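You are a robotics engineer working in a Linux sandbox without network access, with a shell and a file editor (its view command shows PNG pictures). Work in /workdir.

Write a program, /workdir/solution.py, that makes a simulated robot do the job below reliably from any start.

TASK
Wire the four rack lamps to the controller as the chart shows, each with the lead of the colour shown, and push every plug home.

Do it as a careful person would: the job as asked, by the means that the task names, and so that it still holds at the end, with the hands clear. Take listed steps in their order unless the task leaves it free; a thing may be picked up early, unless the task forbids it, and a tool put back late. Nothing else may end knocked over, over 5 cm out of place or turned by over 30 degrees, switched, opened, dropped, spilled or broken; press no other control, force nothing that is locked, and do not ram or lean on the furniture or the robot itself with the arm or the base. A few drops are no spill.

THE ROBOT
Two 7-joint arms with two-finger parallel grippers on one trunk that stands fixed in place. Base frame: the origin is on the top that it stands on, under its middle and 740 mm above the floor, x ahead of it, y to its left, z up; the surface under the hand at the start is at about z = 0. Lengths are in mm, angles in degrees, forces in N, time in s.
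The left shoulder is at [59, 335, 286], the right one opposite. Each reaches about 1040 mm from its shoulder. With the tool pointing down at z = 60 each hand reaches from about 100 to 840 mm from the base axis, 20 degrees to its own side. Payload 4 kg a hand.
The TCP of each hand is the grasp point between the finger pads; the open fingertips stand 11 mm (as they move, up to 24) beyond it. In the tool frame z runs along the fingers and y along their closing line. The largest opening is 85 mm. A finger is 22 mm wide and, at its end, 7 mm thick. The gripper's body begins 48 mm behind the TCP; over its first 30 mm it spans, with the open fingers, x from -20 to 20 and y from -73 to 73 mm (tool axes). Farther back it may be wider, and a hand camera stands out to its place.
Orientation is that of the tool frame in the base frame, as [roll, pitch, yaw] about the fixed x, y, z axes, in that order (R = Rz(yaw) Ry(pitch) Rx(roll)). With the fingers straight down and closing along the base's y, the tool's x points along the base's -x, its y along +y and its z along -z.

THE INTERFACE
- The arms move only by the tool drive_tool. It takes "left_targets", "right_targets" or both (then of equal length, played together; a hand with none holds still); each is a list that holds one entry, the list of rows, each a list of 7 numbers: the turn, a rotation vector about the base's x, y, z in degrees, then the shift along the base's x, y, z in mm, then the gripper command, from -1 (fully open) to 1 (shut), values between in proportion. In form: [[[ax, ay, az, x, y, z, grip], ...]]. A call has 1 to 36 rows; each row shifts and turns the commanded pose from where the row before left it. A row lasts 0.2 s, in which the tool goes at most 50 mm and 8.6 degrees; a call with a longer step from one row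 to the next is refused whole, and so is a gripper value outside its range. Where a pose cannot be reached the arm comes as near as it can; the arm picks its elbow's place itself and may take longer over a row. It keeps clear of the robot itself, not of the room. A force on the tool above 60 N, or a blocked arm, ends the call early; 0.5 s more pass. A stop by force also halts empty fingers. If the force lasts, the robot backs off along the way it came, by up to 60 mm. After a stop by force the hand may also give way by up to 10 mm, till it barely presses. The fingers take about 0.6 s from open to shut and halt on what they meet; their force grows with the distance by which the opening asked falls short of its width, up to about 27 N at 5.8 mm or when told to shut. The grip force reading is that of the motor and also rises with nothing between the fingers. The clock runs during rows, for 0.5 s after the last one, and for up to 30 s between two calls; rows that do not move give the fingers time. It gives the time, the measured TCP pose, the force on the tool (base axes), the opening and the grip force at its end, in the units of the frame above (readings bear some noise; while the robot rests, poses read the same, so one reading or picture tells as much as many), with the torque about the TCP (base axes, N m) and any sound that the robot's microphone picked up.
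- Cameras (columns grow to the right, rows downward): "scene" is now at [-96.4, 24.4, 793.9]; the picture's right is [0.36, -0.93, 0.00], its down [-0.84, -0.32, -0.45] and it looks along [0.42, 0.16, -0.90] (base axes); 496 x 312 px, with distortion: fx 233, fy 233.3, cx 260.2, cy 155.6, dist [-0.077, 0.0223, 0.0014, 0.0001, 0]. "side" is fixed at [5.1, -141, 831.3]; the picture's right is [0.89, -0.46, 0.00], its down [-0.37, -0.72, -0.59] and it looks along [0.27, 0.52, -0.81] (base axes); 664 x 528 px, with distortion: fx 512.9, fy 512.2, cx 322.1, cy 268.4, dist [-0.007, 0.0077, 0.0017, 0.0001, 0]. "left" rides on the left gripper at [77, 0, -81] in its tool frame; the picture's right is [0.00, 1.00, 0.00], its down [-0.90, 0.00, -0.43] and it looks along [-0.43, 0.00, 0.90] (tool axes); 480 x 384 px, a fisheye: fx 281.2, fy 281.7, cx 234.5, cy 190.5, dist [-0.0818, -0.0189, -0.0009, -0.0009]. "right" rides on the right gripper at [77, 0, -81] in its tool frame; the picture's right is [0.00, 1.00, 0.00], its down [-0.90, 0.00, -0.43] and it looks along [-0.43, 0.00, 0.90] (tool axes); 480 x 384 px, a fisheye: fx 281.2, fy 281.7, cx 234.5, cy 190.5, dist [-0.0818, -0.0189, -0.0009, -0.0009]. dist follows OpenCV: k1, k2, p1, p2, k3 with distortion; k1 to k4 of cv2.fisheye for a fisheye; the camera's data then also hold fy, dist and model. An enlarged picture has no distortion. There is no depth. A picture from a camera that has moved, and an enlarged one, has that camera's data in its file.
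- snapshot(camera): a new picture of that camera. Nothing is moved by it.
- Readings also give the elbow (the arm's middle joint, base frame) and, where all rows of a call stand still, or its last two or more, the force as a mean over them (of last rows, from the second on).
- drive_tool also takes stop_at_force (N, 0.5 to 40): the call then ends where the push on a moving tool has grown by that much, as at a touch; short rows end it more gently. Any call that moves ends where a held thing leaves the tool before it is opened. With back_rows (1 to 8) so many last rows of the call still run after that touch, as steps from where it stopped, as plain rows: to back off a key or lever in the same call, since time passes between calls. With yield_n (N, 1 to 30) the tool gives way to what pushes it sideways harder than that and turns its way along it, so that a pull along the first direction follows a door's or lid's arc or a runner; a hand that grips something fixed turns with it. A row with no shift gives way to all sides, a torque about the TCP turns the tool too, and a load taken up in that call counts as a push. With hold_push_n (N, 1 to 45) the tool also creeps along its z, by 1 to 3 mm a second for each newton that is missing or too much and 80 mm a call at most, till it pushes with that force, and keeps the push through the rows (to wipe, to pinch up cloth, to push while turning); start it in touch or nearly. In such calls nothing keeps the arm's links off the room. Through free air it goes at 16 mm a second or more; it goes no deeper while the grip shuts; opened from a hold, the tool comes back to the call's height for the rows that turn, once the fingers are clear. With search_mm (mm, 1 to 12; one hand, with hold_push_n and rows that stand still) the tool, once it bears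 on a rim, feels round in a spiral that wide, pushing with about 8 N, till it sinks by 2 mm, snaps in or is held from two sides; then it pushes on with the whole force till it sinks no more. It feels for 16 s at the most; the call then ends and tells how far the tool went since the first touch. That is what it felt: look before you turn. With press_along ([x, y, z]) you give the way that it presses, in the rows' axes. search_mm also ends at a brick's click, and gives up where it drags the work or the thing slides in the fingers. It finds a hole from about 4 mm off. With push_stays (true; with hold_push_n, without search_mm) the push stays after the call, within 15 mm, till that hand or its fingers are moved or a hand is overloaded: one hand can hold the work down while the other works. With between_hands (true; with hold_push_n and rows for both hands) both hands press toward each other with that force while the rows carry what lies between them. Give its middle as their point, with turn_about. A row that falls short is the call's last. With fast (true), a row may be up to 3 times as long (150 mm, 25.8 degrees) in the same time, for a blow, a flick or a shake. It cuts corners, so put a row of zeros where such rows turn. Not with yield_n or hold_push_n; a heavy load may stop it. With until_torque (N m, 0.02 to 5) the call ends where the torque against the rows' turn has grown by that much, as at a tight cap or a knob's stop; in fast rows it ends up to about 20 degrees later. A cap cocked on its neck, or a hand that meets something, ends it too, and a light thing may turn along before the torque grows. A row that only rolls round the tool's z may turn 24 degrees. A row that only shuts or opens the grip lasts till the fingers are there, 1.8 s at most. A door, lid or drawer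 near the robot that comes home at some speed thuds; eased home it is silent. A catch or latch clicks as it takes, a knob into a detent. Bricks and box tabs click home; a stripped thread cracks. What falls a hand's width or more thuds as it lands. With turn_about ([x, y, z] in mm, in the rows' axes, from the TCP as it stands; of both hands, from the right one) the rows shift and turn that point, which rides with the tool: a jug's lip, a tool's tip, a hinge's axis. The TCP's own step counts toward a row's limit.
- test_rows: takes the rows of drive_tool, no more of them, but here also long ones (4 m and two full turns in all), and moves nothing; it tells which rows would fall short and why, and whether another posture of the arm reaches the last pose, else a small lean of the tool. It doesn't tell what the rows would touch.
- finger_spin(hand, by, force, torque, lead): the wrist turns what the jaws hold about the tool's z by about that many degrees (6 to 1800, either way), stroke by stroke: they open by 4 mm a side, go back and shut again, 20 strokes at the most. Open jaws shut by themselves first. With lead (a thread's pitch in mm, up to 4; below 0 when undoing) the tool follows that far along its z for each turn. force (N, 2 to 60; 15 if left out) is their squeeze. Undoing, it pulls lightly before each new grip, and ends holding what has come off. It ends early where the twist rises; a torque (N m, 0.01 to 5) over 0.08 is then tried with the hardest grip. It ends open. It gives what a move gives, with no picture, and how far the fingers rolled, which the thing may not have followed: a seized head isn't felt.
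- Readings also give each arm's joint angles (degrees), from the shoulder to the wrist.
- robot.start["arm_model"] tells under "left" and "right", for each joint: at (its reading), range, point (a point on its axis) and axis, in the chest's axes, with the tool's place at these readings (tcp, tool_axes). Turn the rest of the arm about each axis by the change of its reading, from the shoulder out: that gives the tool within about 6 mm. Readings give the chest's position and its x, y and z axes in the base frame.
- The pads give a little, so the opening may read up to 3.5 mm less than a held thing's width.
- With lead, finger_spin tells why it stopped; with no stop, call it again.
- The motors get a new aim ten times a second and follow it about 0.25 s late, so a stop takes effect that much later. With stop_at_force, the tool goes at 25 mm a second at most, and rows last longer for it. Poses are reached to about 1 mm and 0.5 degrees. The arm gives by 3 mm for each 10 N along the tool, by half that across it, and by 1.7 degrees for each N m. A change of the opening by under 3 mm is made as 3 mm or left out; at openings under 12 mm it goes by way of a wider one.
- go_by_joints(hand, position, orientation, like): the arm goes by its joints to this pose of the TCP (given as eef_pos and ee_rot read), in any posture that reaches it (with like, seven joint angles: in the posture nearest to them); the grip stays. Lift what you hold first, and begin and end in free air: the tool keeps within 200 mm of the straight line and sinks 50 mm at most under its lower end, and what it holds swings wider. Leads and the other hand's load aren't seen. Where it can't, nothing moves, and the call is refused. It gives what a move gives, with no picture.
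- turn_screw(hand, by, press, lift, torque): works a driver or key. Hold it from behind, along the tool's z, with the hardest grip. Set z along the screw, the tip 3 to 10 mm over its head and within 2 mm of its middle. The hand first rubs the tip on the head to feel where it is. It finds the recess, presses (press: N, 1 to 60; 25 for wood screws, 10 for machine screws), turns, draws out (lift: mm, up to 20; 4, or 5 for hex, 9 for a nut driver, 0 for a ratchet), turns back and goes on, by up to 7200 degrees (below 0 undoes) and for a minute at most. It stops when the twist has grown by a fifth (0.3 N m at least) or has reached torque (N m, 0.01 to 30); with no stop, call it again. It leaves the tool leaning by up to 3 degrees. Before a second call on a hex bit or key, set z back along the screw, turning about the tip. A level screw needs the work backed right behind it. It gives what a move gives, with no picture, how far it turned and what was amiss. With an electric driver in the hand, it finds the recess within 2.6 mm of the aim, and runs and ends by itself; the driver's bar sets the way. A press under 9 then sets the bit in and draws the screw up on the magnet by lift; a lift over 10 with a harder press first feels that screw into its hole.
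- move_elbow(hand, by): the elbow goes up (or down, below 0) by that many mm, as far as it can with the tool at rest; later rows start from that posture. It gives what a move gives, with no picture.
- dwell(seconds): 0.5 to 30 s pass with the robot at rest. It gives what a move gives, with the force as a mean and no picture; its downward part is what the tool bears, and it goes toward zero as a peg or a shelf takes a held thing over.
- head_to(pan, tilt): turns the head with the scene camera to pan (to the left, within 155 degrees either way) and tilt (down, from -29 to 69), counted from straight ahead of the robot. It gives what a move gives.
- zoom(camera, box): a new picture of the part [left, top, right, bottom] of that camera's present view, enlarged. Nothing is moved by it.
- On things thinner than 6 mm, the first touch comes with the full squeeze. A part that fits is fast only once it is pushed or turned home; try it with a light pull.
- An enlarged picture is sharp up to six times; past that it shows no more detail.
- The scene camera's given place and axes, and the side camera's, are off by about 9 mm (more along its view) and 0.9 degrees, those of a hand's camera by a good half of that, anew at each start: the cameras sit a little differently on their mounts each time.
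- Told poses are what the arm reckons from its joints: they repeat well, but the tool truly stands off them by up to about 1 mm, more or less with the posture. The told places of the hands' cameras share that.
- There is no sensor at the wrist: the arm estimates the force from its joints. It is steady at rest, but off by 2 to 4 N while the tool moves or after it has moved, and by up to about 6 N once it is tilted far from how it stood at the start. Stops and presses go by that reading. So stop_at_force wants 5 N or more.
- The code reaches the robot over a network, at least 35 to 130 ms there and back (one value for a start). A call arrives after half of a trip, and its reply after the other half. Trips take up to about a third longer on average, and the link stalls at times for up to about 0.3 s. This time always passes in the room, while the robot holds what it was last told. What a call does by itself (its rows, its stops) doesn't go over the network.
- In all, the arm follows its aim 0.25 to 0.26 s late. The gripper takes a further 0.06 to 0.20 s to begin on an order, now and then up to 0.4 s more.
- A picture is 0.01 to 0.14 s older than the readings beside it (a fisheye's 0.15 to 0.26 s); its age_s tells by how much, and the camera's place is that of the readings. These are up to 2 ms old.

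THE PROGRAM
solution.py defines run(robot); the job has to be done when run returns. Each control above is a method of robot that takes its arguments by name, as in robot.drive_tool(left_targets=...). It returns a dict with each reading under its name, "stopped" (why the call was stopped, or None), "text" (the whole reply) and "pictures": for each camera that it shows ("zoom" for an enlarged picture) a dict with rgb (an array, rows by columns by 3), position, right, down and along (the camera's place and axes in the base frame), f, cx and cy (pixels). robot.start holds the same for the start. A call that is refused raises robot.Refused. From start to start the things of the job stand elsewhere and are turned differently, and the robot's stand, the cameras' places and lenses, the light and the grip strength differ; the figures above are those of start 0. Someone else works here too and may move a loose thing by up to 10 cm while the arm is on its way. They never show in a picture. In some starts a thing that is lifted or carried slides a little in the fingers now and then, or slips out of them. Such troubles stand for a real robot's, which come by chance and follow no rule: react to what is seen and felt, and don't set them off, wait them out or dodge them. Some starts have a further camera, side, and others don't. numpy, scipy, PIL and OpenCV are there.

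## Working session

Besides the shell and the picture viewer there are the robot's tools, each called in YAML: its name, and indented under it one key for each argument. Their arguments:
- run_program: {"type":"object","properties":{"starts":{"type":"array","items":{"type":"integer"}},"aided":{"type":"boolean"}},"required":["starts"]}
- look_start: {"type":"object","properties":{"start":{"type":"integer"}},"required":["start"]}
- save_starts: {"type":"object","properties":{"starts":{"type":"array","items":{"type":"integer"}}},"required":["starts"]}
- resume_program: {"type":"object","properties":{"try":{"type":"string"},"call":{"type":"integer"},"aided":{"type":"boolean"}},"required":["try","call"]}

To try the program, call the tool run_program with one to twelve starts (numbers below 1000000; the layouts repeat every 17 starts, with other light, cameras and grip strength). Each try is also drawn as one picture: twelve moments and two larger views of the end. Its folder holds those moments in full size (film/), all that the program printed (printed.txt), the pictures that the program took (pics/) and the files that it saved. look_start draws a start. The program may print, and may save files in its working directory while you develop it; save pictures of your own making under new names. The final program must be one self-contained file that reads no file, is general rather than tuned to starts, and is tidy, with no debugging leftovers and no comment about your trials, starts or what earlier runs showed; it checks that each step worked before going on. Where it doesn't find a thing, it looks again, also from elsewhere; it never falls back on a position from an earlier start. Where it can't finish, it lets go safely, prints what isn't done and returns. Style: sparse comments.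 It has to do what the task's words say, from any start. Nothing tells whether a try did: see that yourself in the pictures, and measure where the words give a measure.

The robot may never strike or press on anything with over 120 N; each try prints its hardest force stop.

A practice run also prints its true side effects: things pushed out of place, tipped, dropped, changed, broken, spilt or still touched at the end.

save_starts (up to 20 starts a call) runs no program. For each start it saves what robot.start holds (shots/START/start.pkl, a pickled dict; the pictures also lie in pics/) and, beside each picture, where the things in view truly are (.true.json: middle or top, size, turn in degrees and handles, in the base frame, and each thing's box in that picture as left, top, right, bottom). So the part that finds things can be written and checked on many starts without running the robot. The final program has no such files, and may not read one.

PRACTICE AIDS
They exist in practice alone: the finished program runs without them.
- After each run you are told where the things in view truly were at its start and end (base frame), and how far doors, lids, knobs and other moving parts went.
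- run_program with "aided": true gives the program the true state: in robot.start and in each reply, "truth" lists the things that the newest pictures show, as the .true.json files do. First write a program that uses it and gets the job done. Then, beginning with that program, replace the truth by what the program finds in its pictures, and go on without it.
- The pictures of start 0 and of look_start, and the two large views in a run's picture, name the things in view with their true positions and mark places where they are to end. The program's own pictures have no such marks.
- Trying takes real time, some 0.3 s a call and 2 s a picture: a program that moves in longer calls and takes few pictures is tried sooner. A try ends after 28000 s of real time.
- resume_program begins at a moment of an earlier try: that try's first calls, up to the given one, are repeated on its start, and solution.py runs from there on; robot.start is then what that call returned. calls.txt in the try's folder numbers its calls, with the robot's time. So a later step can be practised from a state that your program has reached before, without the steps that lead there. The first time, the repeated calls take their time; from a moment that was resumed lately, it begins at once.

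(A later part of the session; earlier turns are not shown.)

```bash
cd /workdir && cat src/f_grasp.py src/g_plan.py
```

```text
# ---------------------------------------------------------------- grasps

# Where a plug can be gripped: how far ahead of the body's middle, its width there, and the cost.
GRIP_PLACES = [(-5, BODY[1], 0.0), (-9, BODY[1], 0.3), (0, BODY[1], 0.5), (-13, BODY[1], 1.5),
               (8, BODY[1], 1.5), (-18, BODY[1], 2.5), (17, BODY[1], 2.5), (27, NOSE[1], 3.0)]
OPENINGS = (31, 24, 20, 16)
ATTITUDES = [(tilt, lean, hand_axes(0, tilt, lean))
             for tilt in (12, 6, 22, 32, -5, -20) for lean in (0, -7, 7, -14, 14, -21, 21)]
FINGERTIP = 24.2
DEEPEST = 27.5
ON_EDGE = (BODY[1] + BODY[2]) / 2  # a grip narrower than this is on a plug that lies on its side


@dataclass
class Grasp:
    hand: Pose
    held: Pose  # the pose in the hand of the plug, or of the cord where it is pinched
    width: float
    opening: float
    cost: float
    behind: float = 0.0
    covered: bool = False

    @property
    def thing(self):
        return self.hand @ self.held

    @property
    def depth(self):
        """How far beyond the TCP the held thing's axis passes between the fingers."""
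        axis = self.held.R[:, 0]
        return self.held.p[2] - self.held.p[0] * axis[2] / axis[0]

    @property
    def tilt(self):
        return np.degrees(np.arcsin(self.held.R[2, 0]))

    @property
    def approach(self):
        """Where the hand looks from, where it lines up, and where it grips."""
        near = self.hand.drawn_back(32)
        return [near.shifted(33 * UP), near, self.hand]

    def upright_at(self, pose):
        """The hand, fingers straight down, that has the held thing at this place and heading."""
        R = hand_axes(pose.heading - heading_of(FINGERS_DOWN @ self.held.R[:, 0]))
        return Pose(pose.p - R @ self.held.p, R)


def plug_in_hand(along, tilt, depth):
    R = hand_axes(0, tilt)
    return Pose(np.array([along, 0, 0]) - R[:, 2] * depth, R).inverse()


def upright(hand):
    """The hand rolled about its fingertips till the fingers close on a level line."""
    heading, _, dip = Rotation.from_matrix(hand.R @ FINGERS_DOWN).as_euler("ZXY", degrees=True)
    return Pose(hand.drawn_back(-FINGERTIP).p, hand_axes(heading, -dip)).drawn_back(FINGERTIP)


def patch(xs, ys, z=0.0):
    return np.array([(x, y, z) for x in xs for y in ys], float)


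def tip_drop(R, opening):
    """How far the lowest corner of the fingertips lies under the TCP."""
    return FINGERTIP * -R[2, 2] + 11 * abs(R[2, 0]) + (opening / 2 + 7) * abs(R[2, 1])


def swept(frame, width, opening):
    """Points on the bench that the fingers come down on, or close over."""
    beside = np.arange(width / 2 + 2, opening / 2 + 7.6, 1.0)
    return frame.to_world(patch(np.arange(-12, 12.1, 1.5), np.r_[beside, -beside])) * [1, 1, 0] + 4 * UP


def fits(room, grasp, boxes, cords):
    """Whether the open hand gets to the grasp clear of the room and the boxes, with no cord between its fingers."""
    x, y, z = grasp.hand.to_local(cords).T
    if np.any((np.abs(x) < 16) & (np.abs(y) < grasp.opening / 2 + 7) & (z < FINGERTIP + 8)):
        return False
    points = np.vstack([grasp.hand.drawn_back(back).to_world(hand_outline(grasp.opening)) for back in (0, 10, 22, 40)])
    return all(box_distance(points, *box).min() > 1 for box in boxes) and room.clearance(points) > 2.5


def crossings(plug, sight):
    """Where along the plug other leads' cords run over it."""
    others = np.max([share for colour, share in sight.shares.items() if colour != plug.colour], axis=0)
    along = np.arange(-TAIL, TIP, 1.0)
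    top = plug.pose.to_world(patch(along, np.arange(-3, 3.1, 1.5), 8)).reshape(len(along), -1, 3)
    return along[(sight.read(others, top) > 0.3).mean(axis=1) > 0.3]


def body_grasps(room, plug, sight, boxes, cords, pluggable_only, slant):
    """Ways to take a plug by its sides, the best first. A slant suits a plug that its cord holds on a corner."""
    clutter = sight.leads * ~(silhouette(sight.view, plug.pose, 2.0) & (sight.shares[plug.colour] > 0.1))
    crossed, options = crossings(plug, sight), []
    for (along, width, awkward), opening in itertools.product(GRIP_PLACES, OPENINGS):
        pluggable = -15 < along <= 0 and not np.any(crossed > along)
        if np.any(np.abs(crossed - along) < 12) or opening < width + 4 or pluggable_only and not pluggable:
            continue
        middle = plug.pose.ahead(along)
        tips = middle.to_world(patch((-10, 0, 10), np.outer((-1, 1), opening / 2 + np.array([0, 7])).ravel(), -1))
        if room.clearance(tips, boxes) < 0.5:
            continue
        littered = min((sight.read(clutter, swept(middle, width, opening)) > 0.3).mean() / 0.04, 1.0)
        for (tilt, lean, attitude), floor in itertools.product(ATTITUDES, (1.5, 5.2)):
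            R = plug.pose.R @ attitude
            depth = max(18.5, (floor - 0.08 * abs(lean) + tip_drop(R, opening) - middle.p[2]) / -R[2, 2])
            cost = awkward + ((31 - opening) / 9) ** 2 + abs(tilt - 12) / 8 + ((lean - slant) / 10) ** 2
            cost += max(depth - 21, 0) ** 2 / 8 + littered * (2 if floor > 5 else 14)
            if depth < DEEPEST - 0.5 - (BODY[1] - width):
                hand = Pose(middle.p - R[:, 2] * depth, R)
                options.append((cost, along, tilt, lean, depth, hand, width, opening, pluggable))
    taken = set()
    for cost, along, tilt, lean, depth, hand, width, opening, pluggable in sorted(options, key=lambda o: o[0]):
        kind = (tilt, lean, 0 if pluggable else along)
        if kind not in taken:
            grasp = Grasp(hand, plug_in_hand(along, tilt, depth), width, opening, cost, covered=len(crossed) > 0)
            if fits(room, grasp, boxes, cords):
                taken.add(kind)
                yield grasp


def pinches(room, sight, frame, behind, boxes, cords):
    """The best ways to pinch a cord at a frame, for either heading of the hand and several tilts."""
    costs = {opening: 2 + (20 - opening) / 6 + 100 * (sight.read(sight.leads, swept(frame, 6.5, opening)) > 0.3).mean()
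             for opening in (20, 11)}
    for backwards, tilt in itertools.product((0, 180), (0, 15, 25)):
        options = []
        for (opening, cost), lean in itertools.product(costs.items(), (0, -9, 9)):
            R = hand_axes(frame.heading + backwards, tilt, lean)
            hand = Pose(frame.p - R[:, 2] * (tip_drop(R, 6) - frame.p[2]) / -R[2, 2], R)
            cost += (tilt / 14) ** 2 + abs(lean) / 4
            options.append(Grasp(hand, hand.inverse() @ frame, 2 * CORD_RADIUS, opening, cost, behind))
        options.sort(key=lambda grasp: grasp.cost)
        yield from itertools.islice((grasp for grasp in options if fits(room, grasp, boxes, cords)), 1)
# ---------------------------------------------------------------- planning

@dataclass
class Plan:
    """An arm takes a plug or its cord through the goals: into a socket, to a better place, or to the other hand."""
    cost: float
    plug: Plug
    arm: Arm
    grasp: Grasp
    goals: list
    socket: Socket = None
    sequel: "Plan" = None

    @property
    def hoists(self):
        return self.goals[0].p[2] > TRAVEL_HEIGHT

    @property
    def rolls(self):
        return abs(self.goals[-1].R[2, 1]) > 0.5


class Planner(Station):
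    """Finds the loose plugs and decides what to do with them."""

    def __init__(self, robot):
        super().__init__(robot)
        self.plugs, self.sights, self.fixed = [], [], {}
        self.tried, self.ghosts, self.on_edge, self.askew = [], [], [], []
        self.steps, self.hoists, self.rolls = (collections.Counter() for _ in range(3))
        self.latest, self.laid_out = None, False
        self.haste = 0.0

    def open_sockets(self, colour):
        return [s for s in self.sockets if s.colour == colour and not s.plugged]

    def loose_plugs(self, colour):
        return [p for p in self.plugs if p.colour == colour]

    def sight(self, arm, points):
        if arm.side not in self.bench:
            self.bench[arm.side] = bench_colour(next(View(picture) for a, picture, _, _ in self.sightings if a is arm))
        return Sight(arm.look(points), self.bench[arm.side])

    def add_sight(self, sight):
        for socket in self.sockets:
            if socket.plugged:
                sight.hide(socket.colour, socket.home)
        self.sights.append(sight)

    def best_sight(self, points):
        return next((s for s in self.sights[::-1] if s.view.sees(points).all()), self.sights[0])

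    def obstacles(self, near, but=None):
        """Boxes round the plugs near a place, and round the cords that stand out from the sockets."""
        boxes = [box for p in self.plugs if p is not but and p.score for box in p.boxes()]
        boxes += [(s.home.ahead(-20), np.array([34.0, 8.5, 8.0])) for s in self.sockets if s.plugged]
        return [box for box in boxes if np.linalg.norm(box[0].p - near) < 130]

    def fixed_points(self, lowest=0.0):
        """Where cords may be that would pull at a socket if a hand took them along."""
        points = np.vstack([np.zeros((0, 3)), *self.fixed.values()])
        return points[points[:, 2] > lowest]

    def overhang(self, places, reach):
        """From 1 right under a hanging cord to 0 well beyond reach of any."""
        distance, _ = KDTree(self.fixed_points(20)[:, :2]).query(places[:, :2], distance_upper_bound=2 * reach)
        return np.exp(-(distance / reach) ** 2)

    # ---- finding

    def find_plugs(self):
        room = self.room
        self.sights, self.plugs = [], []
        view = self.head.top_view((room.front - 400, room.middle - 480), (room.front + 60, room.middle + 480))
        top = Sight(view, self.bench["head"])
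        self.add_sight(top)
        self.fixed = {}
        for colour in self.fixed_leads():
            parts = [top.hanging_points(colour, s.home.ahead(-TAIL)) for s in self.sockets if s.colour == colour and s.plugged]
            self.fixed[colour] = np.vstack(parts if self.open_sockets(colour) else [*parts, top.cord_points(colour)])
        for colour in filter(self.open_sockets, COLOURS):
            found = [p for p in top.plugs(colour) if room.clearance(p.pose.p[None]) > 0
                     and (p.score > 0.75 or not is_among(p.pose.p, self.ghosts, 12))]
            self.plugs += found[:len(self.open_sockets(colour))]
        log("PLUGS", [(p.colour[0], *desc(p.pose)[[0, 1, 3]].round().astype(int).tolist(), round(p.score, 2)) for p in self.plugs])  #D

    def look_again(self, colour):
        """Looks with the head turned. Failing that, takes the place where the cord leads out of sight for the plug."""
        self.head.turn_to(0.7 * heading_of([450, self.room.middle]) + (-1) ** self.steps[colour] * 20, 66)
        self.find_plugs()
        self.face_bench()
        if not self.loose_plugs(colour):
            self.follow_to_end(colour)

    def follow_to_end(self, colour):
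        taken = [s.home.p for s in self.sockets if s.colour == colour and s.plugged]
        ends = self.sights[0].cord_ends(colour, self.steps[colour])
        if not ends:
            raise Trouble(f"the {colour} lead is not to be seen")
        end = max(ends, key=lambda end: sum(np.linalg.norm(end.p - place) for place in taken))
        self.plugs.append(Plug(colour, end.ahead(TAIL), 0.0))

    def look_closer(self, plan):
        """Looks at what is to be gripped with the hand's camera. Tells whether it is there."""
        plug, thing = plan.plug, plan.grasp.thing
        sight = self.sight(plan.arm, box_corners(Pose(thing.p, plan.arm.aim.R), [55, 55, 0]))
        self.fixed = {colour: points[sight.allows(colour, points)] for colour, points in self.fixed.items()}
        self.add_sight(sight)
        for other in sorted(self.plugs, key=lambda p: p is not plug):
            if sight.view.sees(box_corners(other.pose, [TAIL, 10, 0])).all():
                pose = sight.locate(other, 9, 24) or other is plug and sight.locate(other, 22, 180)
                if pose and (other is plug or np.linalg.norm(pose.p - plug.pose.p) > 11):
                    other.pose, other.score = pose, 1.0
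                elif other is plug:
                    self.ghosts.append(plug.pose.p)
                    plug.score = 0.0
        self.plugs = [p for p in self.plugs if p is plug or np.linalg.norm(p.pose.p - plug.pose.p) > 11]
        if plan.grasp.behind:
            return plug.score == 1 or sight.centre_on_cord(plug.colour, thing, 8.0)[1] > 0.45
        return plug.score > 0

    # ---- which lead

    def next_lead(self):
        """A lead that is begun comes first; then one that leaves the robot's middle free, lies on top, and in front."""
        top, fixed = self.sights[0], self.fixed_leads()

        def urgency(colour):
            sockets, others = self.open_sockets(colour), set(COLOURS) - {colour}
            inwards = sum(s.pose.p[1] - self.room.middle for s in sockets) * self.room.middle < 0
            cuts = top.pieces(colour, fixed - {colour}) - top.pieces(colour, others)
            front = np.mean([p.pose.p[0] for p in self.loose_plugs(colour)] or [self.room.front])
            return self.steps[colour] // 8, len(sockets), colour != self.latest, inwards, cuts, front

        return min(filter(self.open_sockets, COLOURS), key=urgency)

    def fixed_leads(self):
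        return {s.colour for s in self.sockets if s.plugged}

    def plan(self, colour):
        """A lead under fixed cords is hoisted onto them first, or it would link with them on its way."""
        on_top = self.laid_out and colour == self.latest
        may_hoist = colour not in self.fixed_leads() and not on_top and self.hoists[colour] < 3
        planners = [self.plan_plugging, self.plan_handing, self.plan_moving]
        if may_hoist:
            planners.insert(0 if self.sights[0].touches(colour, self.fixed_leads()) else 2, self.plan_hoisting)
        plan = next(filter(None, (planner(colour) for planner in planners)), None)
        if not plan:
            self.follow_to_end(colour)
            plan = self.plan_moving(colour)
        if not plan:
            raise Trouble(f"the {colour} lead cannot be taken anywhere")
        log("PLAN", colour, plan.socket or ("hand" if plan.sequel else "hoist" if plan.hoists else "roll" if plan.rolls else "move"), plan.arm.side, "cost %.1f %.1f" % (plan.cost, plan.grasp.cost), "behind", round(plan.grasp.behind), "held", plan.grasp.held.p.round(), "open", plan.grasp.opening, desc(plan.grasp.hand).round(), "" if plan.socket else desc(plan.goals[plan.hoists - 1].ahead(plan.grasp.behind * (not plan.hoists))).round())  #D
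        return plan

    # ---- grasps

    def side_grasps(self, plug, pluggable_only, count):
        sight = self.best_sight(box_corners(plug.pose, [TAIL, 20, 0]))
        misgrips = sum(np.linalg.norm(plug.pose.p - place) < 25 for place in self.askew)
        grasps = body_grasps(self.room, plug, sight, self.obstacles(plug.pose.p, plug), self.fixed_points(10),
                             pluggable_only, (0, 25, -25)[misgrips % 3])
        return list(itertools.islice(grasps, count if plug.score else 0))

    def pinches_at(self, colour, frame, behind):
        sight = self.best_sight(box_corners(frame, [16, 20, 0]))
        frame, seen = sight.centre_on_cord(colour, frame, 3.0 if sight is self.sights[0] else 8.0)
        grasps = pinches(self.room, sight, frame, behind, self.obstacles(frame.p), self.fixed_points())
        return list(grasps) if seen > 0.45 else []

    def cord_grasps(self, plug, length):
        frames = self.best_sight(box_corners(plug.tail.ahead(-10), [14, 10, 0])).follow_cord(plug.colour, plug.tail, 19)
        frames += self.sights[0].follow_cord(plug.colour, frames[-1], length - TAIL - 12)[1:]
        return [grasp for k in range(2, len(frames), 2)
                for grasp in self.pinches_at(plug.colour, frames[k], TAIL + k * CORD_STEP)]

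    def bight_grasps(self, colour):
        """Pinches of a lead where it is farthest from its plugs."""
        top, grasps = self.sights[0], []
        points = top.cord_points(colour)
        points = points[self.room.clearance(points[:, None]) > 10]
        behind = np.min([np.linalg.norm(points - p.pose.p, axis=1) for p in self.loose_plugs(colour)], axis=0)
        left = (behind > max(behind.max(initial=0) - 90, 120)) & (behind < LEAD_LENGTH / 2 + 60)
        while left.any():
            k = np.argmax(behind * left)
            left &= np.linalg.norm(points - points[k], axis=1) > 12
            grasps += self.pinches_at(colour, top.frame_on_cord(colour, points[k]), min(behind[k], LEAD_LENGTH / 2))
        return grasps

    def effort(self, arm, grasp):
        """The cost of a grasp for an arm: more where one was tried already, less where the hand hovers."""
        distances = np.linalg.norm(np.reshape(self.tried, (-1, 3)) - grasp.thing.p, axis=1)
        travel = -self.haste if arm.is_at(grasp.approach[0], 16, 16) else 2 if arm in self.working else 3
        return grasp.cost + 6 * np.exp(-(distances / 18) ** 2).sum() + travel

    # ---- ways

    def carry_way(self, arm, grasp, goals):
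        """The hand's way from a grasp: out, up, across to the held thing's first goal, and through the others."""
        back = -45 * direction(grasp.thing.heading)
        out = grasp.hand.drawn_back(18)
        if grasp.covered and self.room.clearance(out.shifted(back).to_world(hand_outline(15))) > 5:
            out = grasp.hand.shifted(back + 5 * UP)
        thing, height = out @ grasp.held, goals[0].p[2]
        ahead = self.room.front - thing.p[0]
        ahead = np.clip(ahead, 85, 130) if height > TRAVEL_HEIGHT else max(ahead, 62)
        lifted = Pose(np.array([self.room.front - ahead, thing.p[1], height]), thing.R)
        up = grasp.upright_at(lifted) if arm.spans([grasp.upright_at(lifted)], 20) else lifted @ grasp.held.inverse()
        return [out, up, grasp.upright_at(goals[0])] + [goal @ grasp.held.inverse() for goal in goals[1:]]

    def whole_way(self, plan):
        return plan.grasp.approach + self.carry_way(plan.arm, plan.grasp, plan.goals)

    def is_clear(self, way, opening=15):
        points = [pose.to_world(hand_outline(opening)) for pose in between(way[0], way[1:], 25.0, 15.0)]
        return self.room.clearance(np.vstack(points)) > 2.5

    def can_go_on(self, arm, way):
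        """The cost of the way from where the arm now hovers, if it is near."""
        near = arm.is_at(way[0], 70, 45) and self.is_clear([arm.aim, way[0]], arm.opening)
        return arm.way_cost(way) if near else NO_WAY

    def choose(self, options, limit):
        """The option that costs least, with the arm's strain counted in."""
        best, tests = None, 0
        for plan in sorted(options, key=lambda option: option.cost):
            if plan.cost > limit - 1 or tests > 40:
                break
            way = self.whole_way(plan)
            if plan.arm.spans(way) and self.is_clear(way[3:]):
                tests += 1
                strain = self.can_go_on(plan.arm, way)
                if strain > 8:
                    strain = min(strain, plan.arm.least_cost(way) + 2)
                if plan.cost + strain < limit:
                    plan.cost = limit = plan.cost + strain
                    best = plan
        return best

    # ---- into a socket

    def sockets_for(self, plug):
        """The left half of a lead goes to the left socket, which leaves the cord untwisted."""
        sockets = self.open_sockets(plug.colour)
        others = [p for p in self.loose_plugs(plug.colour) if p is not plug and p.score]
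        if len(sockets) < 2 or not others:
            return sockets
        return sockets[:1] if self.sights[0].is_left_of(plug, others[0]) else sockets[1:]

    def plan_plugging(self, colour):
        pairs = [(plug, socket) for plug in self.loose_plugs(colour) for socket in self.sockets_for(plug)
                 if not is_among(plug.pose.p, self.on_edge, 25)]
        best = None
        for plug, socket in pairs:
            options = [Plan(self.effort(arm, grasp) + 6 * socket.framed * (len(pairs) > 1), plug, arm, grasp, socket.way_in, socket)
                       for grasp in self.side_grasps(plug, True, 20) for arm in self.arms]
            best = self.choose(options, best.cost if best else 26) or best
        return best

    # ---- from hand to hand

    def meeting(self, arm, colour):
        """The plug's pose at a handover as an arm takes it; the two arms' poses are a quarter turn apart."""
        y = np.mean([s.pose.p[1] for s in self.sockets if s.colour == colour])
        return Pose(np.array([self.room.front - 65, np.clip(y, -60, 230), 230]), axes(0, 0, -45 if arm.side == "left" else 45))

    def taking_way(self, plan):
        parked = Pose(self.room.parking(plan.arm.side), FINGERS_DOWN)
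        return [parked, plan.grasp.hand.drawn_back(120), *self.whole_way(plan)[1:]]

    def plan_handing(self, colour):
        """A plug that lies on its side is lifted by its nose, for the other hand to grip it the right way round."""
        options = []
        for plug in (p for p in self.loose_plugs(colour) if is_among(p.pose.p, self.on_edge, 25)):
            noses = [g for g in self.side_grasps(plug, False, 300) if g.width < BODY[1] and not g.covered]
            choices = itertools.product(self.sockets_for(plug), itertools.permutations(self.arms), (12, 4))
            for socket, (giver, taker), tilt in choices:
                held, meeting = plug_in_hand(-7, tilt, 21), self.meeting(giver, colour)
                grasps = [g for g in noses if g.tilt < tilt - 15 and giver.spans(g.approach)]
                taken = Grasp(self.meeting(taker, colour) @ held.inverse(), held, BODY[1], 36, 0.0)
                sequel = Plan(0.0, plug, taker, taken, socket.way_in, socket)
                strain = taker.least_cost(self.taking_way(sequel)) if grasps else NO_WAY
                goals = [Pose(meeting.p - [35, 0, 130], np.eye(3)), meeting]
                options += [Plan(self.effort(giver, g) + strain, plug, giver, g, goals, None, sequel) for g in grasps if strain < 18]
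        return self.choose(options, 50)

    # ---- to a better place

    def open_places(self, colour, headings, nearest):
        """Places on the bench, with headings, from which a hand can take a plug to a socket."""
        places = patch(np.arange(nearest, self.room.front - 94, 16.0), self.room.middle + np.arange(-330, 331, 16.0), BODY[2] / 2)
        headings = np.repeat(headings, len(places))
        places = np.tile(places, (len(headings) // len(places), 1))
        held, wrists = plug_in_hand(-5, 6, 20).inverse(), places + HAND_LENGTH * UP
        reached = [arm.reaches(wrists, 30) & arm.reaches(wrists - 55 * direction(headings), 10) for arm in self.arms]
        good = np.ones(len(places), bool)
        for socket in self.open_sockets(colour):
            good &= np.any([r & arm.spans([socket.home @ held]) for r, arm in zip(reached, self.arms)], axis=0)
        return places[good], headings[good]

    def plan_moving(self, colour):
        options = []
        for plug in self.loose_plugs(colour):
            if is_among(plug.pose.p, self.on_edge, 25):
                for roll, bonus in ((ROLL, -18), (-ROLL, -14)):
                    options += self.moves(plug, self.cord_grasps(plug, 68), roll * (-1) ** self.rolls[colour], bonus)
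            options += self.moves(plug, self.side_grasps(plug, False, 40) + self.cord_grasps(plug, 340))
        return self.choose(options, 90)

    def moves(self, plug, grasps, roll=0.0, extra=0.0):
        options = []
        for arm in self.arms:
            costs = [(self.effort(arm, g) + g.behind / 30 + extra, g) for g in grasps if arm.spans(g.approach)]
            options += [Plan(cost + more, plug, arm, grasp, goals) for cost, grasp in sorted(costs, key=lambda c: c[0])[:30]
                        for more, goals in self.destinations(arm, plug, grasp, roll, 5 if roll else 2)]
        return options

    def destinations(self, arm, plug, grasp, roll, count):
        """Goals that leave a plug in the open, rolled over by so much, with their costs."""
        start, dragged = grasp.thing, grasp.behind > STIFF_LENGTH
        places, headings = self.open_places(plug.colour, start.heading + np.array([0] if dragged else range(-80, 81, 20)), 150)
        if dragged:
            headings = heading_of(plug.pose.p - places)
        ways, distance = direction(headings), np.linalg.norm(places - plug.pose.p, axis=1)
        ends = places - ways * grasp.behind
        cost = 45 * self.sights[0].crowding(plug.colour, 0.5, places[:, None] + ways[:, None] * np.array([[-25], [0], [20]]))
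        cost += distance / 70 + np.abs(wrap(headings - start.heading)) / 45 + np.abs(wrap(headings)) / 60
        cost += 12 * self.overhang(places, 35) + 6 * self.overhang(ends, 25)
        cost += 3 * np.max([self.overhang(ends + part * (start.p - ends), 15) for part in np.arange(0.1, 0.9, 0.1)], axis=0)
        for other in self.loose_plugs(plug.colour):
            cost += 6 * np.exp(-(np.linalg.norm(places - other.pose.p, axis=1) / 80) ** 2) * (other is not plug)
        for spot in self.tried:
            cost += 3 * np.exp(-(np.linalg.norm(places - spot, axis=1) / 40) ** 2)
        wrists = ends + HAND_LENGTH * (np.cos(np.radians(roll)) * UP + np.sin(np.radians(roll)) * np.cross(ways, UP))
        good = (distance > 55 * (roll == 0)) & (ends[:, 0] > 120) & (ends[:, 0] < self.room.front - 70)
        good &= arm.reaches(wrists) & (wrists[:, 0] > 120) & (wrists[:, 0] < self.room.front)
        for socket in self.sockets:
            if socket.colour == plug.colour and socket.plugged:
                good &= np.linalg.norm(ends - socket.home.p, axis=1) < LEAD_LENGTH - 115 - grasp.behind
        found = []
        for k in cheapest(cost, good, places, count):
            end = Pose(ends[k], axes(headings[k], 0, roll)).at_height(min(start.p[2], BODY[2] / 2) + 2)
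            if roll:
                end = end.shifted(UP * (12 - (end @ grasp.held.inverse()).to_world(hand_outline(6))[:, 2].min()))
            found.append((cost[k], [Pose(end.p, axes(end.heading)).at_height(60), end]))
        return found

    def plan_hoisting(self, colour):
        """A hanging cord creeps out from between level fingertips, so a tilted pinch is preferred."""
        plug, options = self.loose_plugs(colour)[0], []
        grasps = self.bight_grasps(colour)
        for arm in self.arms:
            costs = [(self.effort(arm, g) + (LEAD_LENGTH / 2 - g.behind) / 8 + 8 * (abs(g.tilt) < 10), g)
                     for g in grasps if arm.spans(g.approach)]
            options += [Plan(cost + more, plug, arm, grasp, goals) for cost, grasp in sorted(costs, key=lambda c: c[0])[:16]
                        for more, goals in self.landings(arm, colour, grasp, 3)]
        return self.choose(options, 70)

    def landings(self, arm, colour, grasp, count):
        """Goals that lift a lead clear by its bight and lay it down with both plugs in the open, with their costs."""
        start, span = grasp.thing, LEAD_LENGTH / 2 - 25
        height = min(LEAD_LENGTH - grasp.behind + 30, 410)
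        heading = heading_of(np.mean([p.pose.p for p in self.loose_plugs(colour)], axis=0) - start.p)
        places, headings = self.open_places(colour, heading + np.arange(-160, 161, 20), 200)
        ways, turns = direction(headings), wrap(headings - heading)
        ends = places - span * ways
        around = patch((-40, 0, 40), (-40, 0, 40))
        cost = 70 * self.sights[0].crowding(colour, 0.0, places[:, None] + around)
        cost += np.abs(turns) / 40 + np.abs(wrap(headings)) / 40 + np.abs(places[:, 0] - self.room.front + 135) / 25
        cost += np.abs(places[:, 1] - np.mean([s.pose.p[1] for s in self.open_sockets(colour)])) / 60
        cost += 12 * self.overhang(places, 70)
        good = (ends[:, 0] > 130) & (ends[:, 0] < self.room.front - 75)
        good &= arm.reaches(ends + (HAND_LENGTH + 15) * UP) & arm.reaches(places + 20 * ways + (HAND_LENGTH + height + 15) * UP)
        arc = ((20, height), (-70, 270), (-180, 150), (-span, 25))
        return [(cost[k], [grasp.upright_at(Pose(places[k] + along * ways[k], axes(start.heading + turns[k])).at_height(z))
                           @ grasp.held for along, z in arc]) for k in cheapest(cost, good, np.hstack([places, ends]), count)]
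```

```bash
cd /workdir && cat src/h_job.py src/z_dev.py
```

```text
# ---------------------------------------------------------------- the job

class Job(Planner):
    def __init__(self, robot):
        super().__init__(robot)
        self.misfits, self.narrow, self.undone = (collections.Counter() for _ in range(3))
        self.in_doubt = self.pulled = False

    def wire(self):
        for _ in range(70):
            if self.in_doubt or self.link.heard["pop"] or self.all_plugged:
                self.attempt(self.check_all)
            if not self.all_plugged:
                self.attempt(self.work_on_next_lead)
            elif not self.in_doubt:
                return

    @property
    def all_plugged(self):
        return all(socket.plugged for socket in self.sockets)

    def attempt(self, step):
        try:
            step()
        except SETBACKS as trouble:
            log(__import__("traceback").format_exc()) if not isinstance(trouble, Trouble) else None  #D
            print(f"Trying again: {trouble}.")
            self.let_go()

    def work_on_next_lead(self):
        self.use()
        self.find_plugs()
        colour = self.next_lead()
        self.steps[colour] += 1
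        log("LEAD", colour, self.steps[colour])  #D
        if self.steps[colour] > 6 and colour in self.fixed_leads() and self.undone[colour] < 2:
            return self.start_afresh(colour)
        if not self.loose_plugs(colour):
            self.look_again(colour)
        plan = self.approach(colour)
        self.grip(plan.arm, plan.grasp)
        self.laid_out = self.laid_out and colour == self.latest and not plan.hoists
        self.latest = colour
        if plan.sequel:
            self.hand_over(plan)
            self.connect(plan.sequel)
        elif plan.socket:
            self.make_sure_flat(plan)
            self.connect(plan)
        else:
            self.relocate(plan)

    # ---- taking and moving

    def approach(self, colour):
        """Hovers over a grasp and plans anew from a close look, till the plan holds."""
        plan = self.plan(colour)
        try:
            for self.haste in (0, 2, 5, 9, 14, 20):
                arm, way = plan.arm, self.whole_way(plan)
                if plan.sequel:
                    self.stand_by(plan.sequel)
                self.use(arm)
                arm.opening = plan.grasp.opening
                if self.can_go_on(arm, way) < 12:
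                    arm.go(way[0], rest=2)
                else:
                    arm.travel(way)
                if not self.look_closer(plan) and self.steps[colour] % 3:
                    raise Trouble(f"the {colour} lead is not where it was")
                plan = self.plan(colour)
                way = self.whole_way(plan)
                looked = self.best_sight(box_corners(plan.grasp.thing, [16, 20, 0])) is self.sights[-1]
                ready = not plan.sequel or self.stands_by(plan.sequel)
                if looked and ready and plan.arm is arm and arm.is_at(way[0], 16, 16) and self.can_go_on(arm, way) < 30:
                    return plan
            raise Trouble(f"no grasp of the {colour} lead stands up to a close look")
        finally:
            self.tried.append(plan.grasp.thing.p)

    def grip(self, arm, grasp):
        """Goes down and shuts the fingers, and notes where the thing then is between them."""
        thing = grasp.thing
        arm.opening = grasp.opening
        arm.settle(grasp.approach[1])
        if not arm.move(grasp.hand, step=4, stop_at_force=9):
            arm.move(arm.aim.drawn_back(1.5))
        if grasp.depth + arm.pose.to_local(grasp.hand.p)[2] > DEEPEST + 1.5:
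            raise Trouble("the fingers met something on their way down")
        arm.set_gap(0)
        log("  grip gap", arm.gap, self.link.state[arm.side + "_finger_force"], (arm.pose.to_local(thing.p) - grasp.held.p).round(1))  #D
        if not max(grasp.width - 5.5, 0.7) < arm.gap < grasp.width + 2.3:
            if arm.gap > grasp.width:
                self.askew.append(thing.p)
            arm.set_gap(max(grasp.opening, arm.gap + 4))
            raise Trouble("the fingers did not close on what they should")
        grasp.hand, grasp.held = arm.pose, Pose(arm.pose.to_local(thing.p) * [1, 0, 1], grasp.held.R)

    def carry(self, arm, targets):
        """Moves what the hand holds, and goes back a little if the lead pulls."""
        poses = between(targets[0], targets[1:], 8.0, 7.0)
        done = arm.move(targets[0], step=12.0) and arm.play(poses, stop_at_force=7)
        if arm.gap < 0.7:
            raise Trouble("the lead slipped out of the fingers")
        if not done:
            self.pulled = True
            reached = int(np.argmin([np.linalg.norm(pose.p - arm.aim.p) for pose in poses]))
            arm.play(poses[max(reached - 8, 0):reached][::-1])
            raise Trouble("the lead caught on something")

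    def lay_down(self, arm, target):
        arm.move(target, step=5.0, stop_at_force=8)
        self.leave(arm)

    def leave(self, arm):
        """Opens the hand upright and wide, since a springy cord stays on a slanting finger or in a narrow gap."""
        if abs(arm.aim.R[2, 1]) > 0.5:
            arm.set_gap(20)
            arm.move(upright(arm.aim).shifted(6 * UP), stop_at_force=12)
        arm.set_gap(44)
        arm.rise()

    def relocate(self, plan):
        colour, way = plan.plug.colour, self.carry_way(plan.arm, plan.grasp, plan.goals)
        self.hoists[colour] += plan.hoists
        self.carry(plan.arm, way[:-1])
        self.lay_down(plan.arm, way[-1])
        self.laid_out |= plan.hoists
        if is_among(plan.plug.pose.p, self.on_edge, 25):
            self.rolls[colour] += plan.rolls
            self.on_edge = [] if plan.grasp.behind else [plan.goals[-1].p]

    def set_aside(self, arm, plug, grasp):
        """Draws the held plug back from its socket and lays it where it can be gripped afresh."""
        if arm.opening == 0 and arm.move(arm.aim.shifted(-35 * self.boxes[2].pose.R[:, 0]), step=5.0, stop_at_force=25):
            grasp.hand, grasp.covered = arm.aim, False
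            plug.pose = grasp.thing
            for _, (over, end) in self.destinations(arm, plug, grasp, 0.0, 4):
                way = self.carry_way(arm, grasp, [over.at_height(CARRY_HEIGHT), end])
                if arm.way_cost(way) < NO_WAY / 2:
                    self.carry(arm, way[:-1])
                    plug.pose = end
                    return self.lay_down(arm, way[-1])
        self.let_go()

    def let_go(self):
        """Lays down whatever a hand holds and lifts the hand clear."""
        for arm in self.working:
            with contextlib.suppress(Trouble):
                if arm.opening == 0 and arm.gap > 0.7:
                    place = np.array([min(arm.aim.p[0], self.room.front - 90), arm.aim.p[1], arm.aim.p[2]])
                    low = Pose(place, arm.aim.R).at_height(tip_drop(arm.aim.R, 26) + 4)
                    if arm.move(Pose(place, arm.aim.R), stop_at_force=10) and arm.way_cost([low]) < NO_WAY / 2:
                        self.lay_down(arm, low)
                if arm.opening == 0:
                    arm.set_gap(31)
                arm.rise()

    # ---- handing over

    def stands_by(self, plan):
        return plan.arm not in self.working and plan.arm.way_cost(self.taking_way(plan)) < 25

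    def stand_by(self, plan):
        """Parks the arm that is to take over, in a posture from which it can go straight on."""
        if not self.stands_by(plan):
            self.use(plan.arm)
            plan.arm.travel(self.taking_way(plan))
            self.working = []

    def hand_over(self, plan):
        giver, taker, grasp = plan.arm, plan.sequel.arm, plan.sequel.grasp
        if giver.gap > NOSE[1:].mean():
            self.on_edge = []
            giver.set_gap(plan.grasp.opening)
            raise Trouble(f"the {plan.plug.colour} plug lies flat after all")
        *way, end = self.carry_way(giver, plan.grasp, plan.goals)
        self.carry(giver, way)
        giver.go(end, step=8.0, stop_at_force=13)
        giver.settle(end)
        self.working, taker.opening = [giver, taker], grasp.opening
        try:
            taker.go(grasp.hand.drawn_back(120))
            self.grip(taker, grasp)
        except Trouble:
            self.stand_back(taker, giver)
            raise
        self.stand_back(giver, taker)
        grasp.hand = taker.aim

    def stand_back(self, empty, holding):
        """Ends a handover: one hand lets go and is parked, the other comes upright."""
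        empty.set_gap(36)
        empty.move(empty.aim.drawn_back(120))
        self.use(holding)
        holding.go(upright(holding.aim))

    # ---- plugging in

    def make_sure_flat(self, plan):
        """Goes by the width of the grip; as that may deceive, every fourth narrow grip is tried all the same."""
        arm, colour = plan.arm, plan.plug.colour
        self.narrow[colour] += arm.gap < ON_EDGE
        if arm.gap < ON_EDGE and self.narrow[colour] % 4:
            self.on_edge.append(plan.plug.pose.p)
            arm.set_gap(plan.grasp.opening)
            raise Trouble(f"the {colour} plug lies on its side")

    def connect(self, plan):
        arm, socket, colour = plan.arm, plan.socket, plan.plug.colour
        self.carry(arm, self.carry_way(plan.arm, plan.grasp, plan.goals)[:-1])
        try:
            self.plug_in(arm, socket, plan.grasp.held)
        except Trouble:
            if arm.gap < 0.7:
                socket.plugged = self.in_doubt = True
            else:
                self.set_aside(arm, plan.plug, plan.grasp)
            if self.misfits[colour] >= 2:
                self.misfits[colour] = 0
                self.on_edge.append(plan.plug.pose.p)
            raise
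        self.steps[colour] = self.narrow[colour] = self.misfits[colour] = 0
        self.tried, self.on_edge, self.askew = [], [], []
        self.release(arm)
        self.check(arm, socket)

    def plug_in(self, arm, socket, gripped):
        for higher in (0, 2.5, -2.5):
            held, mouth = self.line_up(arm, socket, gripped)
            mouth = mouth.shifted(higher * UP)
            arm.settle(mouth.ahead(-3 - TIP) @ held.inverse())
            if self.push_home(arm, mouth, held):
                socket.plugged = True
                return
        self.misfits[socket.colour] += 1
        raise Trouble(f"the {socket.colour} plug does not go into {socket}")

    def release(self, arm):
        arm.set_gap(31)
        arm.go(arm.aim.drawn_back(40), rest=2)

    def line_up(self, arm, socket, gripped):
        """Brings the held plug before the socket and looks. Gives its pose in the hand and the mouth's pose."""
        arm.go(socket.plug_at(-11) @ gripped.inverse(), step=4.0, rest=2)
        expected = arm.pose @ gripped
        sight = self.sight(arm, np.vstack([box_corners(expected, [36, 14, 10]), box_corners(socket.pose, [0, 16, 14])]))
        tries = [fit_plug(sight.view, sight.shares[socket.colour], expected, [2.5, 0.8, 2, 0.05, 6, 0.3],
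                          expected @ Pose(np.array([0, 0, -sunk]), axes(0, 3 * sunk)), gripped=True) for sunk in (0, 4)]
        pose, support = tries[tries[1][1] > tries[0][1] + 0.03]
        slide = expected.inverse() @ pose
        log("  held", desc(slide), round(support, 2), "gap", arm.gap)  #D
        mouth, pixel = socket.pose, sight_socket(sight.view, socket.pose, socket.framed, (3, 3))
        if pixel is not None:
            ray = sight.view.rays(pixel)
            mouth = Pose(sight.view.pose.p + ray * ((mouth.p - sight.view.pose.p) @ ray), mouth.R)
        log("  mouth", pixel is not None, (mouth.p - socket.pose.p).round(2))  #D
        held = gripped @ slide
        home = mouth.ahead(NOSE[0] - TIP) @ held.inverse()
        if (support < 0.55 or np.linalg.norm(slide.p) > 6 or abs(slide.pitch) > 16
                or self.room.clearance(home.to_world(hand_outline(15))) < 0.5):
            raise Trouble(f"the {socket.colour} plug has slid in the fingers")
        return held, mouth

    def push_home(self, arm, mouth, held, latched=False):
        """Wiggles the plug in till it snaps, giving way to side forces, and seats it firmly. Tells whether it is home."""
        def hand_at(depth, aside=(0, 0), rock=(0, 0)):
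            return (mouth @ Pose(np.r_[depth - 3, aside], axes(*rock))).ahead(3 - TIP) @ held.inverse()

        def measured_depth():
            return mouth.to_local((arm.pose @ held).ahead(TIP).p)[0]

        rest, snaps, depth = arm.force, self.link.heard["snap"], measured_depth()
        asked, aside, stalls, push = depth + 6, np.zeros(2), 0, 0.0
        circle = np.array([(1, 0), (0, 1), (-1, 0), (0, -1), (0, 0)])
        while asked < 40 and (push < 16 if latched else stalls < 6):
            shake = 1.5 + 0.4 * stalls if depth < 4 else 0.7
            rock = np.array([1.5 + 0.3 * stalls, 3.0 + 1.2 * stalls]) * (depth > 4 or stalls > 2)
            wiggle = [hand_at(asked, aside + shake * c, rock * c) for c in circle for _ in range(1 + (stalls > 0))]
            arm.play(wiggle[-1:] * 2 if latched else wiggle)
            if arm.gap < 0.7:
                raise Trouble("the plug slipped out of the fingers")
            force = (arm.force - rest) @ mouth.R
            push, depth = -force[0], measured_depth()
            latched = latched or self.link.heard["snap"] > snaps
            wanted = 8 + 1.5 * stalls if depth < 2.5 else 19 + 1.5 * stalls
            stalls += push > wanted - 3
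            asked += np.clip((wanted - push) / 1.4, -4, 4)
            aside = np.clip(aside + 0.3 * force[1:], -5, 5)
            log("    push", round(depth, 1), force.round(0), stalls, latched)  #D
        arm.move(hand_at(depth + 1, aside / 2), step=4.0)
        return latched or depth > NOSE[0] + 1

    # ---- checking

    def shortfall(self, arm, socket):
        """How far the plug in a socket stands out from home, or None if there is no plug."""
        sight = self.sight(arm, box_corners(socket.home, [36, 20, 15]))
        share = sight.shares[socket.colour]
        tries = [fit_plug(sight.view, share, socket.home, [8, 0.7, 0.3, 1, 1.2, 2], socket.plug_at(depth))
                 for depth in (NOSE[0], 8.0, 3.0)]
        pose, support = max(tries, key=lambda t: t[1])
        filled = (sight.read(share, socket.home.to_world(patch(range(-14, 1, 2), range(-6, 7, 2), BODY[2] / 2))) > 0.4).mean()
        log("  check", socket, desc(socket.home.inverse() @ pose), round(support, 2), round(filled, 2))  #D
        if support > 0.35 and filled > 0.25:
            return -socket.home.to_local(pose.p)[0]
        return 3.0 if filled > 0.6 else None

    def grip_in_socket(self, arm, socket, short):
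        held = plug_in_hand(-7, 8, 20)
        grasp = Grasp(socket.home.ahead(-short) @ held.inverse(), held, BODY[1], 31, 0.0)
        self.grip(arm, grasp)
        return grasp

    def check(self, arm, socket, push_anyway=False):
        """Looks whether a socket's plug sits right against the face, and pushes it again if it does not."""
        self.in_doubt, was_in_doubt = True, self.in_doubt
        short = self.shortfall(arm, socket)
        for tolerance in (-np.inf if push_anyway else 1.0, 3.5):
            if short is not None and short > tolerance:
                grasp = self.grip_in_socket(arm, socket, short)
                self.push_home(arm, socket.pose, grasp.held, latched=short < 3.5)
                self.release(arm)
                short = self.shortfall(arm, socket)
        socket.plugged = short is not None and short < 3.5
        if short is not None and not socket.plugged:
            self.set_aside(arm, Plug(socket.colour, socket.home, 1.0), self.grip_in_socket(arm, socket, short))
        self.in_doubt = was_in_doubt
        arm.rise()

    def visit(self, socket):
        """Brings a hand over a socket's plug."""
        way = [socket.home @ plug_in_hand(-7, 8, 60).inverse(), socket.plug_at(-22) @ plug_in_hand(-7, 8, 20).inverse()]
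        for arm in sorted(self.arms, key=lambda a: a.least_cost(way) + (0 if a in self.working else 5)):
            with contextlib.suppress(Trouble):
                self.use(arm)
                arm.opening = 31
                arm.travel(way)
                return arm
        raise Trouble(f"no hand gets to {socket}")

    def check_all(self):
        """Looks at every plug once more. If a cord was pulled on the way, the last round pushes them all again."""
        self.pulled |= self.link.heard["pop"] > 0
        self.in_doubt, self.link.heard["pop"] = True, 0
        last_round = self.all_plugged
        for socket in self.sockets[::-1]:
            if socket.plugged:
                self.check(self.visit(socket), socket, self.pulled and last_round)
        self.in_doubt = False

    def start_afresh(self, colour):
        """Unplugs a lead whose other end will not come, so that it can be lifted clear."""
        socket = next(s for s in self.sockets if s.colour == colour and s.plugged)
        self.undone[colour] += 1
        arm = self.visit(socket)
        grasp = self.grip_in_socket(arm, socket, 0.0)
        self.steps[colour], self.hoists[colour], self.laid_out = 0, 0, False
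        self.in_doubt = True
        self.set_aside(arm, Plug(colour, socket.home, 1.0), grasp)

    def finish(self):
        self.let_go()
        with contextlib.suppress(Trouble):
            self.use()
        for socket in self.sockets:
            if not socket.plugged:
                print(f"Not done: no {socket.colour or 'matching'} plug is home in {socket}.")


def run(robot):
    job = Job(robot)
    try:
        job.survey()
        log("SURVEY", [(s.colour[0], *s.pose.p.round(1).tolist()) for s in job.sockets], [a.mount_error.round(1) for a in job.arms])  #D
        job.wire()
    except SETBACKS as trouble:
        log(__import__("traceback").format_exc())  #D
        print(f"The job is not done: {trouble}.")
    job.finish()

# ---- DEV
import pickle as _pk, time as _tm, os as _os
np.set_printoptions(precision=2, suppress=True, linewidth=250)
def desc(p): return np.r_[p.p, Rotation.from_matrix(p.R).as_euler('ZYX', degrees=True)].round(1)
def log(*a):
    with open('log.txt', 'a') as f: print(*a, file=f)
_print = print
def print(*a, **k):
    if 'file' not in k: return log('>>>', *a)
    _print(*a, **k)
_call = Link.call
_LOG = []
def _dev_call(self, name, **a):
    t = _tm.time()
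    try:
        r = _call(self, name, **a)
    except Exception as e:
        log('      REFUSED', name, str(e)[:200]); raise
    n = len(_LOG) + 1
    if r.get('clock', 0) > 2400: raise RuntimeError('dev time cap')
    _LOG.append(name)
    if name in ('drive_tool', 'go_by_joints'):
        h = a.get('hand') or ('left' if 'left_targets' in a else 'right')
        extra = [l[:130] for l in r['text'].split('\n') if not l.startswith(('left_', 'right_', 'chest', 'head', 'clock')) and 'allow a turn' not in l and 'stops so far' not in l]
        log('      #%d %s %s t=%.0f' % (n, name[:2], h[0], r['clock']), r[h + '_eef_pos'], [round(v) for v in r[h + '_ee_rot']], 'F', r[h + '_force'], 'g', r[h + '_finger_gap'], 'q', [round(v) for v in r[h + '_joint angles']], ('!! ' + str(extra)) if extra else '')
    elif r.get('pictures'):
        for c, p in r['pictures'].items():
            with open('p%03d.pkl' % n, 'wb') as f:
                q = dict(p); q['rgb'] = cv2.imencode('.png', p['rgb'][..., ::-1])[1]
                J = _JOB[0]
                err = {'scene': J.head.mount_error, **{x.side: x.mount_error for x in J.arms}}[a.get('camera', 'scene')]
                _pk.dump(dict(picture=q, camera=a.get('camera'), truth=r.get('truth'), err=err, bench=J.bench, state={k: v for k, v in self.state.items() if k not in ('pictures', 'text', 'truth')}), f)
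        log('      #%d %s %s' % (n, name, a.get('camera')), p['rgb'].shape[:2], round(p['f']))
    return r
Link.call = _dev_call
_JOB = []
_init = Job.__init__
def _dev_init(self, robot):
    _JOB.append(self); _init(self, robot)
Job.__init__ = _dev_init
```

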